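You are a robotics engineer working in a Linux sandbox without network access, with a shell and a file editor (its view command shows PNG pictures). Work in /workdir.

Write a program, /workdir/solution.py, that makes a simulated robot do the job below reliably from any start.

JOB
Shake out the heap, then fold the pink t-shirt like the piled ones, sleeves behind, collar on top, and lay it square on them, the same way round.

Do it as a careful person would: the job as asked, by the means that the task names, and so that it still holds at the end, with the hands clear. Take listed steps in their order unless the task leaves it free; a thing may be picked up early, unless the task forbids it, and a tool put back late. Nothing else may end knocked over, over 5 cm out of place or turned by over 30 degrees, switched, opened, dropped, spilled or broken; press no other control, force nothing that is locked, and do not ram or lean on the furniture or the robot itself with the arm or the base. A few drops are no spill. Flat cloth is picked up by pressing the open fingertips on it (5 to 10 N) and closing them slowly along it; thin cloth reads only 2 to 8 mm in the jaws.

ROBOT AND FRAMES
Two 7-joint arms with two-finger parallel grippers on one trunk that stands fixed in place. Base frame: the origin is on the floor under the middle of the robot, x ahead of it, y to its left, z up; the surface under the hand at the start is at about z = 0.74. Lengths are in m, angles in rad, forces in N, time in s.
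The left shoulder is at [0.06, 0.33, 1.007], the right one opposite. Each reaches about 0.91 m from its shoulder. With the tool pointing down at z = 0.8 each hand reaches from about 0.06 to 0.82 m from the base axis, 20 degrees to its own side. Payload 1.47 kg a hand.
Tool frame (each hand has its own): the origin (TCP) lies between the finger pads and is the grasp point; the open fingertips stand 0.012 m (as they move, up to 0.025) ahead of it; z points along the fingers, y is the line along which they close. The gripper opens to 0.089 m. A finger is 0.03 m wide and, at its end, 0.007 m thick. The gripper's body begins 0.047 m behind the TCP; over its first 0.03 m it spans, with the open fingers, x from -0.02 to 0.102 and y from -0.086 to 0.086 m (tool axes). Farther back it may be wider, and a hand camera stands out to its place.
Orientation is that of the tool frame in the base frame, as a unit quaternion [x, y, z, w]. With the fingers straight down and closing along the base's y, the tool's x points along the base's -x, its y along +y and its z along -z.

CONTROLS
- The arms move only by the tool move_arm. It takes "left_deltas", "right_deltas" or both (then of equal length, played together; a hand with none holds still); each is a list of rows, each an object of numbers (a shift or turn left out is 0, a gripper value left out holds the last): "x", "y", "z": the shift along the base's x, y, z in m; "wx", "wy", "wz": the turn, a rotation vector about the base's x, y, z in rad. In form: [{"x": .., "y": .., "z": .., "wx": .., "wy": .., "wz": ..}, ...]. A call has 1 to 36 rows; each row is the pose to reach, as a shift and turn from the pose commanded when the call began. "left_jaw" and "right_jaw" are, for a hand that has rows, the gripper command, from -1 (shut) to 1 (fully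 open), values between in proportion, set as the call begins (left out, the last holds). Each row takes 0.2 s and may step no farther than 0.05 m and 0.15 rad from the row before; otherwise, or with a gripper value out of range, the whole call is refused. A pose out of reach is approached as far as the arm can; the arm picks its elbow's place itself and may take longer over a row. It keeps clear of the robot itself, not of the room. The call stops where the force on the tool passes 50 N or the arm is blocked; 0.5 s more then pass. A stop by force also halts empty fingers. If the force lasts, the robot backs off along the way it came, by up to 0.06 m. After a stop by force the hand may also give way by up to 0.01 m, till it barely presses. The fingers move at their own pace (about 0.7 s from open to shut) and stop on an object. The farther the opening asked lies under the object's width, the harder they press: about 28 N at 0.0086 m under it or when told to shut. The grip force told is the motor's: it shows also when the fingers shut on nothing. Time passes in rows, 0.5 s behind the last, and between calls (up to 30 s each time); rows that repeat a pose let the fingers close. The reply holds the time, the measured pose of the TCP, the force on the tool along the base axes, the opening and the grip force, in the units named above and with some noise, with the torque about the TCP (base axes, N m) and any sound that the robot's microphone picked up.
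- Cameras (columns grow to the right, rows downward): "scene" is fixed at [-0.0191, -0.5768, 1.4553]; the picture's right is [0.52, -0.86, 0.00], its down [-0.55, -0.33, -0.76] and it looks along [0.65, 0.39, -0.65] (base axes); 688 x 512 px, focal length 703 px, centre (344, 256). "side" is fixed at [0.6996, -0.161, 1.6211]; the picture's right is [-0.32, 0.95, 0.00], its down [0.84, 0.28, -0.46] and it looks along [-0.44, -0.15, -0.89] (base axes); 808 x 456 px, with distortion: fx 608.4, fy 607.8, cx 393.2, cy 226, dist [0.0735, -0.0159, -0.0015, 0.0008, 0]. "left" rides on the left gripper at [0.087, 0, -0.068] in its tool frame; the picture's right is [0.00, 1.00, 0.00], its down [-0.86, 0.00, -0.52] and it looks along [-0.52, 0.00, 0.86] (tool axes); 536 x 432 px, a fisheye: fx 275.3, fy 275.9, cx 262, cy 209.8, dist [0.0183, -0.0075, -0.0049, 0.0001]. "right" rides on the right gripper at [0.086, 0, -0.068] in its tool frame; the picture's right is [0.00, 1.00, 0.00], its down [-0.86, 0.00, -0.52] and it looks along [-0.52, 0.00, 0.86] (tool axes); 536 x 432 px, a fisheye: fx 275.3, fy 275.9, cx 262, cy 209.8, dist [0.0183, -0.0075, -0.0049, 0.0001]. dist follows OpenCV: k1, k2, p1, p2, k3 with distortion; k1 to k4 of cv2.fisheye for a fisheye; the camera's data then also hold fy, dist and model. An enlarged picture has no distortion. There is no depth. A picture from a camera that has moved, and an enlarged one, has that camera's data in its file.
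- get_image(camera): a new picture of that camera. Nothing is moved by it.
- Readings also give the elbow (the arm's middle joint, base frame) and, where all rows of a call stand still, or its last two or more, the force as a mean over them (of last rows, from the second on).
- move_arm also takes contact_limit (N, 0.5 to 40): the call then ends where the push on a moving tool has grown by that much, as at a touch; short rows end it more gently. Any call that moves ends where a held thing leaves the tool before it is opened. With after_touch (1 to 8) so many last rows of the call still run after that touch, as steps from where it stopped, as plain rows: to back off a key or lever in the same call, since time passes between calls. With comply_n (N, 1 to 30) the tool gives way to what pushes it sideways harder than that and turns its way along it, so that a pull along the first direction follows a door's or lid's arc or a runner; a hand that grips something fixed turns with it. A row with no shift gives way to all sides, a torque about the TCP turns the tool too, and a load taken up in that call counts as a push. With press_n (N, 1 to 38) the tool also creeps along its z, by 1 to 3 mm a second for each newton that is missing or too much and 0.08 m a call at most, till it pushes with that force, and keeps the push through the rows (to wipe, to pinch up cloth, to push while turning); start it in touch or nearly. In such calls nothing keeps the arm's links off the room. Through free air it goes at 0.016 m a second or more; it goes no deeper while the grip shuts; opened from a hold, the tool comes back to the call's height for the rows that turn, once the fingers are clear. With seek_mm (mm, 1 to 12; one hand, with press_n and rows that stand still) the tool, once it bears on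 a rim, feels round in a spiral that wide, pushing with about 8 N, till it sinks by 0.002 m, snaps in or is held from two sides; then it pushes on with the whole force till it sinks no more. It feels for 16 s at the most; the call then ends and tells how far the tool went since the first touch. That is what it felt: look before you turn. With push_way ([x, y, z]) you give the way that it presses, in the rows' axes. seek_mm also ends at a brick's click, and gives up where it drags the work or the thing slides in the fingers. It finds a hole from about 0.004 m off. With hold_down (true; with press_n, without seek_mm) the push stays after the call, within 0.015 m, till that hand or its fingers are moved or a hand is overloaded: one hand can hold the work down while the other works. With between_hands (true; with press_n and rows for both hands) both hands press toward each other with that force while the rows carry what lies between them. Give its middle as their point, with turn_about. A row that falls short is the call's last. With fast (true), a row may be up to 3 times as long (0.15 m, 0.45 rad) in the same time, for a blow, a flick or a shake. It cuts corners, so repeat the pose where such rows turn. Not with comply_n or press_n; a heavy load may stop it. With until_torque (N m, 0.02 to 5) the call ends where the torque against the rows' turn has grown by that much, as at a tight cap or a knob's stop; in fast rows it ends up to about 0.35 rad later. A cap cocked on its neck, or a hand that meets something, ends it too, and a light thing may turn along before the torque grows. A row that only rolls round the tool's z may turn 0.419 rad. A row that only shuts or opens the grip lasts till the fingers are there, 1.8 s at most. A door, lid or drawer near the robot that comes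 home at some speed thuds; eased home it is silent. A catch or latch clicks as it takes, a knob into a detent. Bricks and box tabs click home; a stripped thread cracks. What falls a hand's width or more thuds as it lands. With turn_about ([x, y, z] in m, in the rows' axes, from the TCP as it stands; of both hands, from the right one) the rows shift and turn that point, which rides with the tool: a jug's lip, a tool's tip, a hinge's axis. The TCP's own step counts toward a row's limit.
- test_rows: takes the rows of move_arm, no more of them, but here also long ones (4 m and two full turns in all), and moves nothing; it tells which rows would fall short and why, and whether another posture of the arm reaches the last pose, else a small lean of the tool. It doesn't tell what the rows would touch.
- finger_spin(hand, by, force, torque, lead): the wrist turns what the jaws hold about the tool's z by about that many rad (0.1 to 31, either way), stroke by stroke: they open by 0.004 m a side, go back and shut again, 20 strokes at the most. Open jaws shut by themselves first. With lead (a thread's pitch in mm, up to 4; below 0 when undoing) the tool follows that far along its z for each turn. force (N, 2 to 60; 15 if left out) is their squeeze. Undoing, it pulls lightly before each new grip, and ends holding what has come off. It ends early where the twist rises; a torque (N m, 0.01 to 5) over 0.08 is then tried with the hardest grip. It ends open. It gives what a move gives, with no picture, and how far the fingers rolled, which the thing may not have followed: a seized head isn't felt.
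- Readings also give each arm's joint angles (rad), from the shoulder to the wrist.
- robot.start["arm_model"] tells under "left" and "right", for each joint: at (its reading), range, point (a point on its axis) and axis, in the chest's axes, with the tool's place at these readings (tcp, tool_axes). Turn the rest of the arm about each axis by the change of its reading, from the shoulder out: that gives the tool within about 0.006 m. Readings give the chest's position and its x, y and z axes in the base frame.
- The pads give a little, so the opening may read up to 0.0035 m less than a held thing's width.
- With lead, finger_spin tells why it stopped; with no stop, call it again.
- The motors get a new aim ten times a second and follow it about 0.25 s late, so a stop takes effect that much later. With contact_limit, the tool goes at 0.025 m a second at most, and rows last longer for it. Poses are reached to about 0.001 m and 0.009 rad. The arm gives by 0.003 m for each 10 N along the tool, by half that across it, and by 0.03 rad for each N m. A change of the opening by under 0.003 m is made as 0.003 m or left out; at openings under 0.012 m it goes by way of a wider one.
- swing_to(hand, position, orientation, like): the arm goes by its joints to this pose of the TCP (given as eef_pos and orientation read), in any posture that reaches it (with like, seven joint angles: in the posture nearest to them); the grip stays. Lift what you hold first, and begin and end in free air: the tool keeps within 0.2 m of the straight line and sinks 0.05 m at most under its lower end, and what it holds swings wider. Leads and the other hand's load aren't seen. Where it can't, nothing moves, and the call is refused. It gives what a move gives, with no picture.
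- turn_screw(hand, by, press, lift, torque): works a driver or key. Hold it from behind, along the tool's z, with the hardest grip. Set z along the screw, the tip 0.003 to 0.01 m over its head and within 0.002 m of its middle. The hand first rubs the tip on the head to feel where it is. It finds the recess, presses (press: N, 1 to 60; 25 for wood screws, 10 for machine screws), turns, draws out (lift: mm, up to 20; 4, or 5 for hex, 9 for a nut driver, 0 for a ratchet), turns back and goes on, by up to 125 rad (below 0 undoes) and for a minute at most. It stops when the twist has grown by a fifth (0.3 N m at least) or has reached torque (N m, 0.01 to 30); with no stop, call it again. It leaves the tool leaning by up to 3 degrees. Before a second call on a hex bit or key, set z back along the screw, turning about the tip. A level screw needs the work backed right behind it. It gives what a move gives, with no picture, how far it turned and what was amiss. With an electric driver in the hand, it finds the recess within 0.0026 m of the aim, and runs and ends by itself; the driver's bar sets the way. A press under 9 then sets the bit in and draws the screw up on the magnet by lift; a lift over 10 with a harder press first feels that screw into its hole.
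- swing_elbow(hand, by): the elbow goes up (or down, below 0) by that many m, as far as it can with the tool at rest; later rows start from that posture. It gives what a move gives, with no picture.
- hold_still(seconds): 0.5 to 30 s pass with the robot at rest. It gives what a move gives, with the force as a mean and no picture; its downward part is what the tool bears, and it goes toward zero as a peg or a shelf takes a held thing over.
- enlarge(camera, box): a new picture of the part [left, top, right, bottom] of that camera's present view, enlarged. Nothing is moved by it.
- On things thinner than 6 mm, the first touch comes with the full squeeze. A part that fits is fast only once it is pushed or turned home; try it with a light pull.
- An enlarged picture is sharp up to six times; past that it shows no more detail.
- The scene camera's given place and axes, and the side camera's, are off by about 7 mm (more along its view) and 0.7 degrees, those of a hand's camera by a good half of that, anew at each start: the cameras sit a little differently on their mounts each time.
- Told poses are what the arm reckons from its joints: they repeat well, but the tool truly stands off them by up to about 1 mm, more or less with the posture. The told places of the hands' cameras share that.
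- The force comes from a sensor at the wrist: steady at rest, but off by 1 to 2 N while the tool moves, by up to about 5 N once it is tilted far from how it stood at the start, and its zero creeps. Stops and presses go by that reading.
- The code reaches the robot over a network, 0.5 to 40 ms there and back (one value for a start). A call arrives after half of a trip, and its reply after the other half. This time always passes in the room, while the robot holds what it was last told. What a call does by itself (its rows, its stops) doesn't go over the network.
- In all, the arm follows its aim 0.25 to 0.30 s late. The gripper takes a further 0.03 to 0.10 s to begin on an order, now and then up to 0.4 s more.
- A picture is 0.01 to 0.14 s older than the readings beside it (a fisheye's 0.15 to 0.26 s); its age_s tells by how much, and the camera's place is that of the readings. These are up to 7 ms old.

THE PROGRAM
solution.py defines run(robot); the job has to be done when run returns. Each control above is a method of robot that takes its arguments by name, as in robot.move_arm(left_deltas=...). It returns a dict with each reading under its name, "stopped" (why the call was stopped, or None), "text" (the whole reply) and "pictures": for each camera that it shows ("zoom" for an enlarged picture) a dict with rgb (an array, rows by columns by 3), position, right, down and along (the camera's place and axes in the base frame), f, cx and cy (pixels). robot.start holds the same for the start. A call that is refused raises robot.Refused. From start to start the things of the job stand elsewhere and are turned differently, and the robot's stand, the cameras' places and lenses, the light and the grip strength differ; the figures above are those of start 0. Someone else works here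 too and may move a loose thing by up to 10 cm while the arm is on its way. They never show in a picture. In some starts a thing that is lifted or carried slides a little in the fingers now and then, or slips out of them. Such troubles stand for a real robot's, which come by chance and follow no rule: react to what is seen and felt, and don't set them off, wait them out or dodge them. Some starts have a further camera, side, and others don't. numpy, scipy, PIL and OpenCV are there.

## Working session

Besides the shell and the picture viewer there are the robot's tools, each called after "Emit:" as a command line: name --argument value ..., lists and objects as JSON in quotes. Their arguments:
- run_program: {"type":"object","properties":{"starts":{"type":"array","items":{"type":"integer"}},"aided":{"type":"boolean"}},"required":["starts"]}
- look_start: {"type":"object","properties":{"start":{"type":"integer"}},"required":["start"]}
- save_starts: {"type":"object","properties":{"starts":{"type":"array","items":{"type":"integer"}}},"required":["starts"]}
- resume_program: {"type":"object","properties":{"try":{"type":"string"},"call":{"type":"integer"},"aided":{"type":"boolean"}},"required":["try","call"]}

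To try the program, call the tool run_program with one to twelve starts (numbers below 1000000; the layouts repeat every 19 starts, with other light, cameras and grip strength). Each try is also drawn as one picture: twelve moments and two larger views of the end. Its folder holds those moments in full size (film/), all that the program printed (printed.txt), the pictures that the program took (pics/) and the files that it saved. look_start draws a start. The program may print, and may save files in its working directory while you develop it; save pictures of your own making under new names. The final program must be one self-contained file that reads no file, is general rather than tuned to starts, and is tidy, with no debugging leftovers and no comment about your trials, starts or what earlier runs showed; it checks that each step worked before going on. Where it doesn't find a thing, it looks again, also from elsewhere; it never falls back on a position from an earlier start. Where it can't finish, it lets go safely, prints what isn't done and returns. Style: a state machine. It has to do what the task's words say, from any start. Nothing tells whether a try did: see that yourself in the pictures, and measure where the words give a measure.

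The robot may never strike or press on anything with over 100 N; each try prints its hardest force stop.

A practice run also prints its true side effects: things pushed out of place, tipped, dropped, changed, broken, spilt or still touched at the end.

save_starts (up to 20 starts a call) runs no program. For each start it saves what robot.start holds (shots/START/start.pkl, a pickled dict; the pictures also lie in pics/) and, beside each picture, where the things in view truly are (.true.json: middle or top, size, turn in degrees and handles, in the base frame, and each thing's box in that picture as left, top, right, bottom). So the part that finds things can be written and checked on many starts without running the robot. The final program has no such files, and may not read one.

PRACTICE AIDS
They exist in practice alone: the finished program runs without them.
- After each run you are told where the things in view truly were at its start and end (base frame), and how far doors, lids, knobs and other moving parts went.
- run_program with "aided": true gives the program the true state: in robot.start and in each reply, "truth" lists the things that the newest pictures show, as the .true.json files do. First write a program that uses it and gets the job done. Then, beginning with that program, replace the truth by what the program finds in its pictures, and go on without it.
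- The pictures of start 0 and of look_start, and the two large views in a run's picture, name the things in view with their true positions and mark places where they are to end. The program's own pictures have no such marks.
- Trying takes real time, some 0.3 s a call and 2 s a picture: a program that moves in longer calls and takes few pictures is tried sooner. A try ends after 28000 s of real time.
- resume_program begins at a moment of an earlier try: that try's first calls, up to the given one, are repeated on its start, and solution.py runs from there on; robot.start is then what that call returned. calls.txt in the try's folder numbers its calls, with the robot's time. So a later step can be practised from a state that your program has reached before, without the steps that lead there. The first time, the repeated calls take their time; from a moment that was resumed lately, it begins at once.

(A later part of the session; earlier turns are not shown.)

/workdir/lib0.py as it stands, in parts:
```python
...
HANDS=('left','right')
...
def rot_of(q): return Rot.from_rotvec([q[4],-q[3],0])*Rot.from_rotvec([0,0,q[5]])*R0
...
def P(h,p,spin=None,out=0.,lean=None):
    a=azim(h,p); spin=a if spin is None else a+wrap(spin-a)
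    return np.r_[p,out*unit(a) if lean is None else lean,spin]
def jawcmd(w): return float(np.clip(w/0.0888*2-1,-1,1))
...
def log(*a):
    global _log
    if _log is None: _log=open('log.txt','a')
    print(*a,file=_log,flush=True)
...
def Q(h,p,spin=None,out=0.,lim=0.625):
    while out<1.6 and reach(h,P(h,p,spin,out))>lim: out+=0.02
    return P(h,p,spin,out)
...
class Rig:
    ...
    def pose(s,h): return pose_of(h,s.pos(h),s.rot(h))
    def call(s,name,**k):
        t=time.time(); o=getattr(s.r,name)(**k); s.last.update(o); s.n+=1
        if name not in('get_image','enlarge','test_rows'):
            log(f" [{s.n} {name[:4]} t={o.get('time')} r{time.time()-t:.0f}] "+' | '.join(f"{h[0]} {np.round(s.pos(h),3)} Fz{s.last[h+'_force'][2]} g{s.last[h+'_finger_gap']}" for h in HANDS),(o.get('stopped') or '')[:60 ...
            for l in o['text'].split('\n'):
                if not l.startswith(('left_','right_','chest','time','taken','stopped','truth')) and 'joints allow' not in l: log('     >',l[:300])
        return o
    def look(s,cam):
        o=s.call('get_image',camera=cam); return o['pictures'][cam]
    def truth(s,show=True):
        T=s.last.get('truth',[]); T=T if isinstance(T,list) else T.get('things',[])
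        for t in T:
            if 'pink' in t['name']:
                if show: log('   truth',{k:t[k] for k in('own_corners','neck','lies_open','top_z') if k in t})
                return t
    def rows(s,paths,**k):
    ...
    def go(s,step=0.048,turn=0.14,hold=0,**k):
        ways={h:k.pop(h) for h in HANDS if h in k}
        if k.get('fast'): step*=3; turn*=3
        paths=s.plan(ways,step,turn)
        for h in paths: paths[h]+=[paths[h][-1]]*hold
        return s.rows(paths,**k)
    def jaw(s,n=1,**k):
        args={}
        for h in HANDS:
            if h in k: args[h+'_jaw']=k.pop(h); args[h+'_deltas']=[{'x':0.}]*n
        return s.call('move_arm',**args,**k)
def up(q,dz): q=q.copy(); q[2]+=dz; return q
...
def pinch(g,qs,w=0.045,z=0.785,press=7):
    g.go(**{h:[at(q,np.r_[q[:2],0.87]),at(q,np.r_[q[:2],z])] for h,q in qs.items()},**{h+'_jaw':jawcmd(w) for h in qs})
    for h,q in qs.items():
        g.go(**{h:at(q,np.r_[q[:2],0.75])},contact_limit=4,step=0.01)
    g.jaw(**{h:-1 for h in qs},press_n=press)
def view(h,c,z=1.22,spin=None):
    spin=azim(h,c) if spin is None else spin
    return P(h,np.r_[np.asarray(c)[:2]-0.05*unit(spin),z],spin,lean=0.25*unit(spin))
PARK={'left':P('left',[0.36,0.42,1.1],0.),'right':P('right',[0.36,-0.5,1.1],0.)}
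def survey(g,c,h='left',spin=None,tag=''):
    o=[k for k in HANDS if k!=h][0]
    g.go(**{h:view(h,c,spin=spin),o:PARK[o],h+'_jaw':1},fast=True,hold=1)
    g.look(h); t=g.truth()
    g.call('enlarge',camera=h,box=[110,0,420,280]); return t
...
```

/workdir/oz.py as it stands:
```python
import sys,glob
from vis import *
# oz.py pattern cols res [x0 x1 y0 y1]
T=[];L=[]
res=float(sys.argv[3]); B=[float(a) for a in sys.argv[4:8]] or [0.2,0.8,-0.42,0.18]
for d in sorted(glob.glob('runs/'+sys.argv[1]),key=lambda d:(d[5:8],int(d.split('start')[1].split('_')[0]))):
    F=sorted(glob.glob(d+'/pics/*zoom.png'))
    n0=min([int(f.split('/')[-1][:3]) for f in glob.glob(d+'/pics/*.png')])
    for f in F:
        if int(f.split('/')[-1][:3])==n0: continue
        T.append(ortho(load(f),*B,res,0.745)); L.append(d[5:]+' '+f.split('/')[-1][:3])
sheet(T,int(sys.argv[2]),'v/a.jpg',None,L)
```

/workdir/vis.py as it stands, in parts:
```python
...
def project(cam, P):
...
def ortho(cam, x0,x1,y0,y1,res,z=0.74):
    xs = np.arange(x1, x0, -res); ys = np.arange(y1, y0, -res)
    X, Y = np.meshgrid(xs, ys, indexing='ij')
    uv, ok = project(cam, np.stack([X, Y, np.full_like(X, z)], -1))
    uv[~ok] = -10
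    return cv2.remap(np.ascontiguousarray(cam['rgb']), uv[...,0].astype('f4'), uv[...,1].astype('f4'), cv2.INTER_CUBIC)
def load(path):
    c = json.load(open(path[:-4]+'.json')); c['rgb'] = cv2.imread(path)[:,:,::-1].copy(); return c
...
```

View /workdir/v/a.jpg

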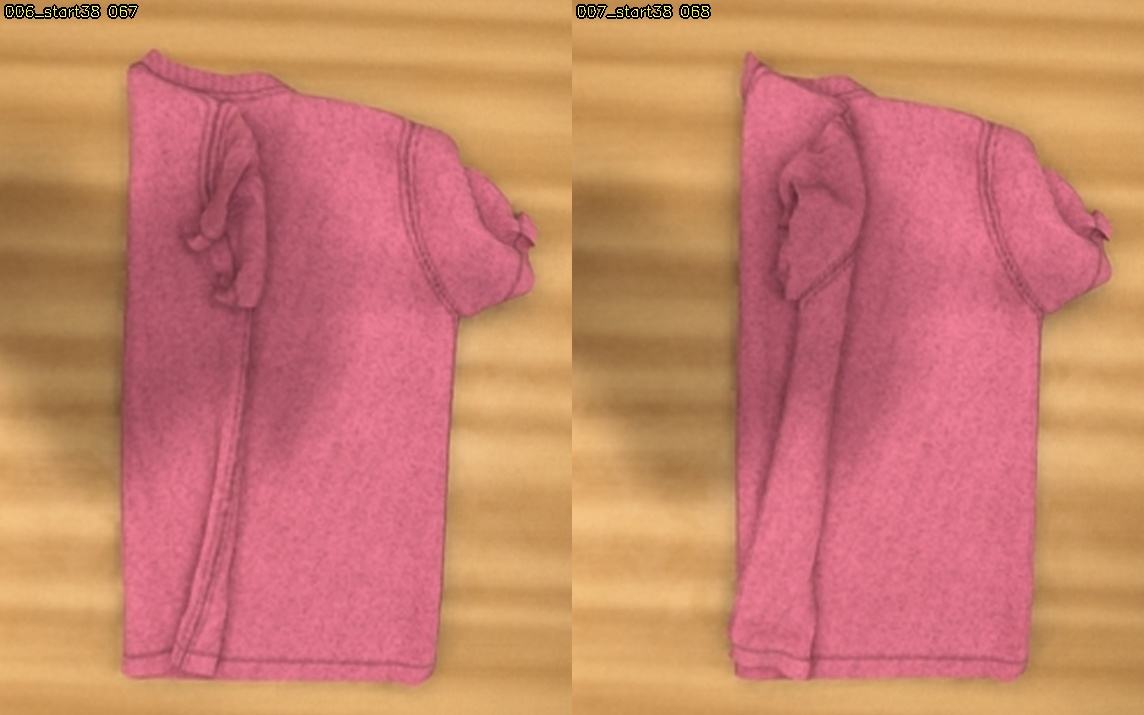

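```bash
cd /workdir; cat > solution.py <<'EOF'
import sys
sys.path.insert(0,'/workdir')
from lib0 import *
def run(robot):
    g=Rig(robot)
    qs={'left':P('left',[0.279,0.020,0.9],0.),'right':P('right',[0.271,-0.248,0.9],0.)}
    g.go(**qs,fast=True,left_jaw=jawcmd(0.028),right_jaw=jawcmd(0.028))
    pinch(g,qs,w=0.028)
    D=0.268; yc=-0.12
    def both(x,z,D=D): return dict(left=Q('left',[x,yc+D/2,z],0.),right=Q('right',[x,yc-D/2,z],0.))
    def seq(*w): return {h:[both(*a)[h] for a in w] for h in HANDS}
    g.go(**seq((0.4,1.0),(0.5,1.25))); log(g.last['left_force'],g.last['right_force'])
    g.look('left'); g.truth()
    A=seq((0.57,1.25),(0.57,1.25),(0.43,1.25),(0.43,1.25))
    for h in HANDS:
        for q in A[h]: q[3:5]=g.pose(h)[3:5]
    g.rows({h:A[h]*4+[g.pose(h)] for h in HANDS},fast=True)
    g.look('left'); g.look('scene'); g.truth()
    g.go(**seq((0.30,1.22),(0.30,1.13),(0.52,0.88),(0.70,0.785)))
    g.jaw(left=jawcmd(0.03),right=jawcmd(0.03))
    g.go(left=up(g.pose('left'),0.1),right=up(g.pose('right'),0.1))
    survey(g,[0.48,yc],spin=-np.pi/2)
    g.go(right=view('right',[0.44,-0.63],z=1.05,spin=0),left=PARK['left'],fast=True,hold=1)
    g.call('enlarge',camera='right',box=[150,10,380,240])
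EOF
```

```text
(no output)
```

Emit:
resume_program --try "005_start38" --call 38 --aided true

```text
start 38: the program ran to its end; ended at 108 s after 18 calls; force stops 0; side effects: none; picture: runs/008_start38/film.png
truly, at the start (base frame, m): pink t-shirt middle [0.555, -0.417, 0.766], its own corners (two of the hem, then the upper outer ends) [[0.572, -0.425, 0.741], [0.543, -0.365, 0.741], [0.525, -0.327, 0.745], [0.614, -0.496, 0.741]], the middle of its top edge [0.565, -0.302, 0.741], 23% lying open; folded teal t-shirt middle [0.441, -0.633, 0.771], turned -89.0 degrees; folded purple t-shirt middle [0.448, -0.632, 0.75], turned -90.0 degrees
truly, at the end (base frame, m): pink t-shirt middle [0.535, -0.097, 0.746], its own corners (two of the hem, then the upper outer ends) [[0.701, -0.259, 0.753], [0.732, 0.009, 0.777], [0.428, 0.099, 0.741], [0.406, -0.308, 0.749]], the middle of its top edge [0.343, -0.079, 0.742], 86% lying open; folded teal t-shirt middle [0.441, -0.633, 0.771], turned -89.0 degrees; folded purple t-shirt middle [0.448, -0.632, 0.75], turned -90.0 degrees
```

```bash
cd /workdir; cut -c1-200 runs/008*/log.txt; python3 -c "
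from vis import *
import glob
F=sorted(glob.glob('runs/008*/pics/*.png')); print(F)
a=ortho(load(F[-2]),0.2,0.8,-0.40,0.16,0.0008,0.745); b=ortho(load(F[-1]),0.29,0.59,-0.78,-0.48,0.0008,0.782)
c=np.zeros((a.shape[0],800,3),np.uint8); c[:b.shape[0],:b.shape[1]]=b
for i,f in enumerate(F[-5:-2]):
    t=cv2.resize(cv2.imread(f)[:,:,::-1],(400,320)); y,x=[(0,400),(400,0),(400,400)][i]; c[y:y+320,x:x+400]=t
cv2.imwrite('v/a.jpg',np.hstack([a,c])[:,:,::-1])
"
```

```text
 [1 move t=82.2 r2] l [0.279 0.02  0.901] Fz-0.3 g0.0276 | r [ 0.272 -0.248  0.901] Fz-0.1 g0.0276 
 [2 move t=84.5 r5] l [0.278 0.02  0.784] Fz0.0 g0.0276 | r [ 0.27  -0.248  0.784] Fz0.2 g0.0276 
 [3 move t=86.2 r6] l [0.279 0.019 0.768] Fz1.8 g0.0276 | r [ 0.27  -0.248  0.784] Fz0.2 g0.0276 stopped in row 3 (left hand): the force on the tool changed 
 [4 move t=87.8 r7] l [0.279 0.019 0.768] Fz0.9 g0.0276 | r [ 0.271 -0.248  0.768] Fz1.6 g0.0276 stopped in row 3 (right hand): the force on the tool changed
 [5 move t=88.9 r6] l [0.28  0.019 0.767] Fz6.9 g0.0036 | r [ 0.272 -0.248  0.767] Fz6.2 g0.0021 
 [6 move t=92.7 r16] l [0.5   0.014 1.247] Fz-0.8 g0.0036 | r [ 0.499 -0.255  1.247] Fz-0.5 g0.0021 
[0.0, -0.6, -0.8] [-0.1, 1.0, -0.5]
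   truth {'own_corners': [[0.501, -0.259, 1.211], [0.505, 0.021, 1.217], [0.479, 0.04, 0.901], [0.471, -0.286, 0.891]], 'neck': [0.51, -0.093, 0.826], 'lies_open': 0.13, 'top_z': 1.241}
 [8 move t=94.4 r8] l [0.544 0.014 1.248] Fz0.1 g0.0036 | r [ 0.556 -0.256  1.247] Fz-0.2 g0.0021 
     > left hand out of reach, approached as far as the arm can: row 1 (row 1: the arm is stretched; short by 0.025 m and 0.0 rad)
     > right hand out of reach, approached as far as the arm can: row 1 (row 1: the arm is stretched; short by 0.014 m and 0.0 rad)
   SHORT left 0.045 0.0 [0.386, 0.675, 0.916, 0.337, -0.702, 2.011, 0.714]
   SHORT right 0.058 0.01 [-2.82, -0.574, 2.522, 0.389, 0.403, 2.231, 0.038]
   truth {'own_corners': [[0.558, -0.26, 1.212], [0.55, 0.02, 1.217], [0.558, 0.044, 0.899], [0.561, -0.287, 0.888]], 'neck': [0.584, -0.095, 0.825], 'lies_open': 0.16, 'top_z': 1.241}
 [11 move t=100.2 r23] l [0.7   0.014 0.785] Fz-0.2 g0.0036 | r [ 0.701 -0.254  0.786] Fz0.1 g0.0023 
 [12 move t=101.3 r5] l [0.7   0.014 0.785] Fz-0.2 g0.0296 | r [ 0.701 -0.254  0.786] Fz0.3 g0.0304 
 [13 move t=103.2 r6] l [0.7   0.014 0.885] Fz-0.4 g0.0296 | r [ 0.701 -0.253  0.885] Fz0.1 g0.0304 
 [14 move t=105.0 r2] l [ 0.477 -0.072  1.222] Fz0.7 g0.0889 | r [ 0.358 -0.502  1.1  ] Fz0.2 g0.0299 
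   truth {'own_corners': [[0.701, -0.259, 0.753], [0.732, 0.009, 0.777], [0.428, 0.099, 0.741], [0.406, -0.308, 0.749]], 'neck': [0.343, -0.079, 0.742], 'lies_open': 0.86, 'top_z': 0.777}
 [17 move t=107.8 r2] l [0.364 0.422 1.098] Fz-0.1 g0.0889 | r [ 0.392 -0.629  1.05 ] Fz0.2 g0.0304 
['runs/008_start38/pics/054_zoom.png', 'runs/008_start38/pics/063_left.png', 'runs/008_start38/pics/065_left.png', 'runs/008_start38/pics/066_scene.png', 'runs/008_start38/pics/072_left.png', 'runs/008_start38/pics/073_zoom.png', 'runs/008_start38/pics/076_zoom.png']
```

View /workdir/v/a.jpg

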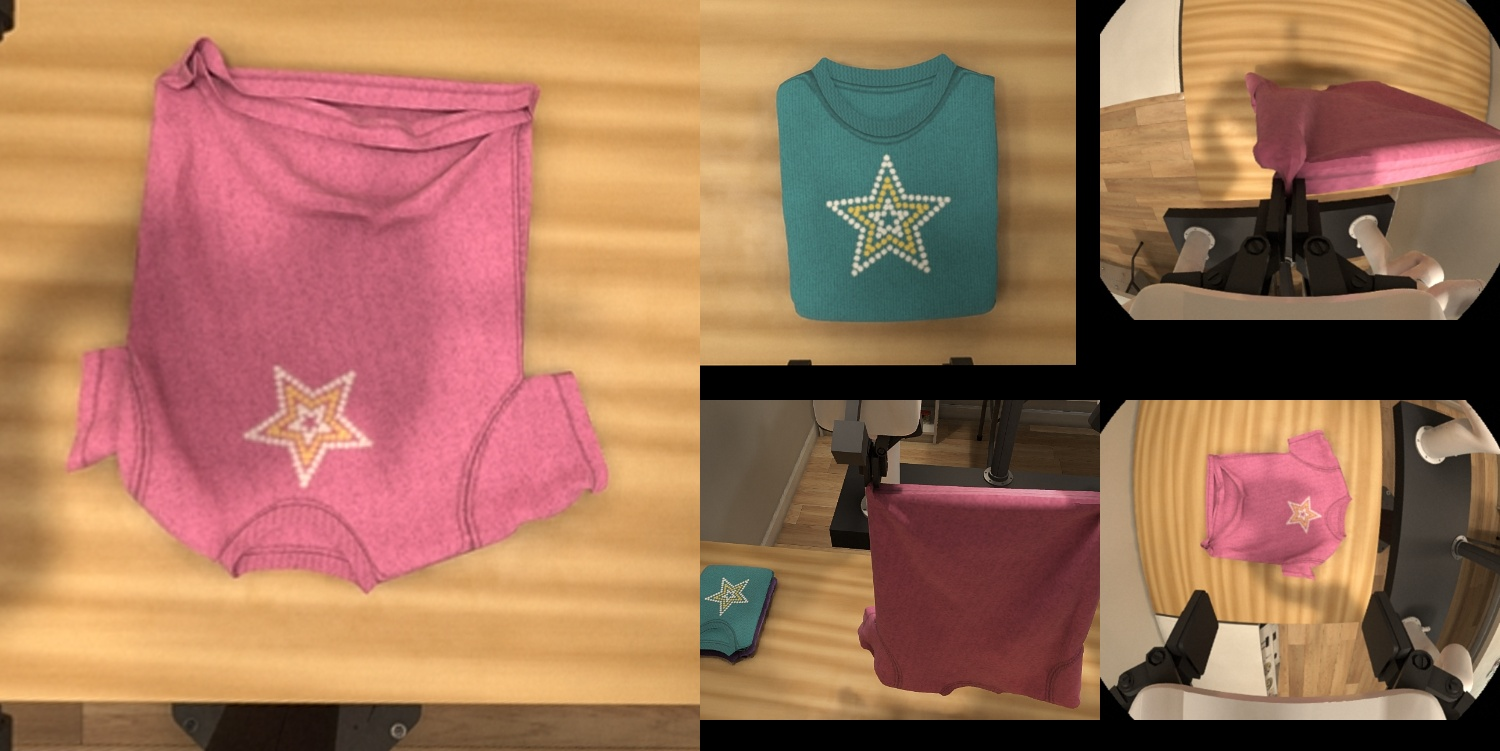

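```bash
cd /workdir
python3 -c "
from vis import *
import json,glob
for s in range(19):
  d=pickle.load(open(f'shots/{s}/start.pkl','rb')); row=[]
  for h in('left','right'):
    c=d['pictures'][h]; T=json.load(open(f'shots/{s}/pics/000_{h}.true.json'))['things']
    L=np.log(cv2.GaussianBlur(c['rgb'],(0,0),1.5).astype(float)+4)
    def col(p):
        uv,ok=project(c,np.array(p)); u,v=uv.round().astype(int)
        if not(3<u<532 and 3<v<428): return '     -      '
        l=np.median(L[v-3:v+4,u-3:u+4].reshape(-1,3),0); return '%5.2f %5.2f %3d'%(l[0]-l[1],l[2]-l[1],np.exp(l[1]))
    P={t['name'].split()[-2]:t['centre'] for t in T}
    row+=[col(P['pink']) if 'pink' in P else '-', col([0.45,d[h+'_eef_pos'][1]+0.18,0.74]) if h=='left' else col(np.array(P['teal'])+[-0.07,0,0.01])]
  print(s,' | '.join(row))
"
```

```text
0  0.62  0.21 121 |  0.25 -0.44 152 |  0.41  0.17 171 | -0.50 -0.01 152
1      -       |  0.25 -0.30 129 |  0.52  0.22 147 | -0.50  0.01 164
2  0.63  0.17 133 |  0.31 -0.54 183 |  0.58  0.17 144 | -0.48 -0.05 131
3  0.64  0.21 122 |  0.31 -0.47 133 |  0.48  0.13 159 | -0.33 -0.07 139
4  0.58  0.25 126 |  0.23 -0.36 197 |  0.42  0.19 164 | -0.51  0.02 158
5  0.59  0.23  95 |  0.20 -0.40 174 |  0.63  0.17 108 | -0.48 -0.09  79
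6  0.55  0.28 117 |  0.19 -0.35 164 |  0.44  0.27 166 | -0.62  0.07 113
7  0.69  0.20 105 |  0.31 -0.48 156 |  0.58  0.17 142 | -0.50 -0.04  95
8  0.57  0.21 101 |  0.21 -0.38 177 |  0.45  0.16 164 | -0.23 -0.06 195
9  0.51  0.19 136 |  0.22 -0.42 183 |  0.35  0.17 181 | -0.51 -0.02 174
10  0.63  0.22  87 |  0.16 -0.36 187 |  0.62  0.19 113 | -0.48 -0.02  98
11  0.56  0.26 124 |  0.06 -0.35 242 |  0.51  0.22 133 | -0.13 -0.07 170
12  0.54  0.25 122 |  0.16 -0.35 211 |  0.61  0.22 110 | -0.17 -0.04 161
13  0.55  0.15 144 |  0.24 -0.38 192 |  0.51  0.19 135 | -0.54 -0.01 131
14  0.54  0.21 151 |  0.24 -0.42 190 |  0.56  0.19 126 | -0.09 -0.07 117
15  0.66  0.24 100 |  0.26 -0.38 178 |  0.53  0.25 128 | -0.30  0.03 138
16  0.61  0.23 110 |  0.19 -0.38 199 |  0.55  0.23 146 | -0.29  0.01 187
17  0.62  0.25 119 |  0.23 -0.35 158 |  0.49  0.24 156 | -0.41  0.03 164
18  0.62  0.20 119 |  0.28 -0.46 170 |  0.55  0.17 149 | -0.08 -0.07 189
```

```bash
cd /workdir; cat >> lib0.py <<'EOF'
from vis import ortho, project
from scipy import ndimage as ndi
def pink(rgb):
    L=np.log(cv2.GaussianBlur(rgb,(0,0),0.8).astype('f4')+4); a=L[...,0]-L[...,1]; b=L[...,2]-L[...,1]
    return (a+b>0.36)&(b>-0.12)&(a-b>0.04)&(rgb[...,0]>35)
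def cloud(cam,z=0.745,res=0.0015):
    m=pink(ortho(cam,0.1,1.0,-0.95,0.65,res,z)); m=cv2.morphologyEx(m.astype('u1'),cv2.MORPH_OPEN,np.ones((3,3)))
    n,lab,st,_=cv2.connectedComponentsWithStats(m); m=ndi.binary_fill_holes(lab==1+np.argmax(st[1:,4]))
    i,j=np.nonzero(m); return np.c_[1.0-i*res,0.65-j*res]
def TIP(h,p,spin,lean=(0,0)):
    q=P(h,np.array(p,float),spin,lean=np.array(lean,float)); q[:3]-=rot_of(q).apply([0,0,0.025]); return q
def fold2(g,pts,tilt=-0.8,w=0.03,zend=0.757,rise=0.85,ease=0.,back=0.02):
    qs={h:P(h,np.r_[a,0.9],sp) for h,(a,b,sp) in pts.items()}
    g.go(**qs,fast=True,**{h+'_jaw':jawcmd(w) for h in qs})
    pinch(g,qs,w=w)
    ways={}; away={}
    for h,(a,b,sp) in pts.items():
        a,b=np.array(a),np.array(b); r=np.linalg.norm(b-a)/2; d=(b-a)/2/r; q=g.pose(h); ways[h]=[]
        for k in np.linspace(0,np.pi,9)[1:]:
            p=(a+b)/2-d*r*np.cos(k); z=0.743+(zend-0.743)*k/np.pi+rise*r*np.sin(k)
            ways[h].append(TIP(h,np.r_[p,z],q[5],d*tilt*min(1,k/2.4)))
        e=ways[h][-1].copy(); e[:3]+=np.r_[d*back,0.015]; away[h]=[e,up(e,0.1)]
    g.go(**ways,step=0.03)
    g.jaw(**{h:jawcmd(0.016) for h in pts})
    g.go(**away)
def scan(g,c,h='left',spin=-np.pi/2,z=0.745):
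    o=[k for k in HANDS if k!=h][0]
    g.go(**{o:PARK[o]},fast=True)
    g.go(**{h:view(h,c,spin=spin),h+'_jaw':1},fast=True,hold=1)
    cam=g.call('enlarge',camera=h,box=[120,10,410,270])['pictures']['zoom']; g.truth()
    return cloud(cam,z)
def ext(X,k,lo,hi):
    m=(X[:,k]>lo)&(X[:,k]<hi); return X[m,1-k].min(),X[m,1-k].max()
EOF
cat > solution.py <<'EOF'
import sys
sys.path.insert(0,'/workdir')
from lib0 import *
def run(robot):
    g=Rig(robot); yc=-0.116; f=0.086
    def m(p,yf): return (p,[p[0],2*yf-p[1]])
    g.go(left=P('left',[0.55,0.1,1.1],0),fast=True)
    fold2(g,{'right':(*m([0.293,0.027],yc+f),np.pi/2),'left':(*m([0.60,0.057],yc+f),-np.pi/2)})
    X=scan(g,[0.48,yc])
    y0,y1=ext(X,0,0.3,0.5); x0=ext(X,1,y0+0.01,y0+0.04)[0]; yh=ext(X,0,x0,x0+0.03)[0]; tip=X[np.argmin(X[:,1])]
    yf=y1-0.185+0.005; log(y0,y1,x0,yh,tip,yf)
    g.go(left=P('left',[0.36,0.1,1.0],0),fast=True)
    g.go(right=P('right',[0.58,-0.35,0.95],0),fast=True)
    fold2(g,{'left':(*m([x0+0.017,yh+0.003],yf),-np.pi/2-0.0*0+np.pi/2*0-0),'right':(*m([tip[0]+0.005,tip[1]+0.012],yf),np.pi/2)},w=0.03) if 0 else \
    fold2(g,{'left':(*m([x0+0.02,yh+0.012],yf),-np.pi/2),'right':(*m([tip[0]+0.005,tip[1]+0.012],yf),np.pi/2)},w=0.03,tilt=-1.0,rise=0.7)
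    X=scan(g,[0.48,yc])
EOF
```

```text
(no output)
```

Emit:
resume_program --try "005_start38" --call 38 --aided true

```text
start 38: the program crashed; ended at 108 s after 14 calls; force stops 0; side effects: none; picture: runs/009_start38/film.png
truly, at the start (base frame, m): pink t-shirt middle [0.555, -0.417, 0.766], its own corners (two of the hem, then the upper outer ends) [[0.572, -0.425, 0.741], [0.543, -0.365, 0.741], [0.525, -0.327, 0.745], [0.614, -0.496, 0.741]], the middle of its top edge [0.565, -0.302, 0.741], 23% lying open; folded teal t-shirt middle [0.441, -0.633, 0.771], turned -89.0 degrees; folded purple t-shirt middle [0.448, -0.632, 0.75], turned -90.0 degrees
truly, at the end (base frame, m): pink t-shirt middle [0.497, -0.124, 0.747], its own corners (two of the hem, then the upper outer ends) [[0.277, -0.266, 0.742], [0.285, 0.018, 0.754], [0.586, 0.006, 0.741], [0.6, -0.313, 0.748]], the middle of its top edge [0.695, -0.117, 0.746], 80% lying open; folded teal t-shirt middle [0.441, -0.633, 0.771], turned -89.0 degrees; folded purple t-shirt middle [0.448, -0.632, 0.75], turned -90.0 degrees
Traceback (most recent call last):
  File "solution.py", line 15, in run
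    fold2(g,{'left':(*m([x0+0.02,yh+0.012],yf),-np.pi/2),'right':(*m([tip[0]+0.005,tip[1]+0.012],yf),np.pi/2)},w=0.03,tilt=-1.0,rise=0.7)
    ~~~~~^^^^^^^^^^^^^^^^^^^^^^^^^^^^^^^^^^^^^^^^^^^^^^^^^^^^^^^^^^^^^^^^^^^^^^^^^^^^^^^^^^^^^^^^^^^^^^^^^^^^^^^^^^^^^^^^^^^^^^^^^^^^^^^^
  File "/workdir/lib0.py", line 156, in fold2
    g.go(**qs,fast=True,**{h+'_jaw':jawcmd(w) for h in qs})
    ~~~~^^^^^^^^^^^^^^^^^^^^^^^^^^^^^^^^^^^^^^^^^^^^^^^^^^^
  File "/workdir/lib0.py", line 102, in go
    return s.rows(paths,**k)
           ~~~~~~^^^^^^^^^^^
  File "/workdir/lib0.py", line 72, in rows
    if m<-0.005: raise RuntimeError('arms would meet')
                 ^^^^^^^^^^^^^^^^^^^^^^^^^^^^^^^^^^^^^
RuntimeError: arms would meet
```

```bash
cd /workdir; cut -c1-130 runs/009*/log.txt; python3 oz.py '009*' 2 0.0007 0.25 0.75 -0.35 0.05
```

```text
 [1 move t=81.2 r1] l [0.55  0.1   1.101] Fz0.4 g0.0889 | r [ 0.36 -0.5   1.1 ] Fz0.2 g0.0447 
 [2 move t=83.3 r2] l [0.6   0.056 0.899] Fz0.2 g0.0299 | r [0.295 0.026 0.9  ] Fz0.3 g0.0296 
 [3 move t=85.2 r6] l [0.601 0.058 0.785] Fz-0.3 g0.0299 | r [0.291 0.029 0.785] Fz0.3 g0.0296 
 [4 move t=86.9 r8] l [0.6   0.058 0.785] Fz-0.2 g0.0299 | r [0.293 0.027 0.768] Fz1.9 g0.0296 stopped in row 3 (right hand): the 
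 [5 move t=88.5 r8] l [0.601 0.057 0.77 ] Fz2.5 g0.0299 | r [0.293 0.027 0.768] Fz1.0 g0.0296 stopped in row 3 (left hand): the fo
 [6 move t=94.0 r37] l [0.6   0.056 0.77 ] Fz7.3 g0.006 | r [0.294 0.029 0.767] Fz6.6 g0.0031 
 [7 move t=97.5 r25] l [ 0.6   -0.027  0.839] Fz-0.3 g0.0047 | r [ 0.292 -0.044  0.816] Fz0.3 g0.0031 
     > left hand out of reach, approached as far as the arm can: row 8 (row 8: the arm is stretched; short by 0.014 m and 0.052 ra
   SHORT left 0.126 0.32 [0.656, 1.325, 0.445, 0.337, -0.771, 1.85, -0.813]
   SHORT right 0.074 0.28 [-0.204, -0.269, 1.044, 2.754, 1.431, 0.565, -1.984]
 [8 move t=98.6 r6] l [ 0.6   -0.027  0.839] Fz-0.2 g0.0156 | r [ 0.292 -0.044  0.816] Fz0.4 g0.0164 
   CLOSE 0.025
 [9 move t=99.7 r3] l [ 0.599 -0.028  0.839] Fz-0.3 g0.0156 | r [ 0.292 -0.071  0.808] Fz0.5 g0.0164 
     > left hand out of reach, approached as far as the arm can: row 1 (row 1: the arm is stretched; short by 0.044 m and 0.105 ra
   SHORT left 0.136 0.32 [0.66, 1.321, 0.442, 0.344, -0.773, 1.85, -0.805]
   SHORT right 0.098 0.18 [-0.211, -0.272, 0.934, 2.826, 1.587, 0.651, -2.239]
 [10 move t=101.3 r1] l [ 0.6   -0.028  0.839] Fz0.0 g0.0156 | r [ 0.36  -0.499  1.099] Fz0.5 g0.0164 
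 [11 move t=104.1 r2] l [ 0.48  -0.066  1.22 ] Fz-0.2 g0.0889 | r [ 0.36  -0.499  1.1  ] Fz0.4 g0.0161 
   truth {'own_corners': [[0.277, -0.266, 0.742], [0.285, 0.018, 0.754], [0.586, 0.006, 0.741], [0.6, -0.313, 0.748]], 'neck': [0.
-0.277 0.021499999999999964 0.274 -0.268 [ 0.592  -0.3265] -0.15850000000000003
 [13 move t=106.9 r2] l [0.36  0.101 1.   ] Fz-0.6 g0.0889 | r [ 0.36  -0.499  1.1  ] Fz0.0 g0.0161 
 [14 move t=108.2 r1] l [0.36 0.1  1.  ] Fz-0.2 g0.0889 | r [ 0.579 -0.35   0.949] Fz0.1 g0.0161 
   CLOSE -0.032
```

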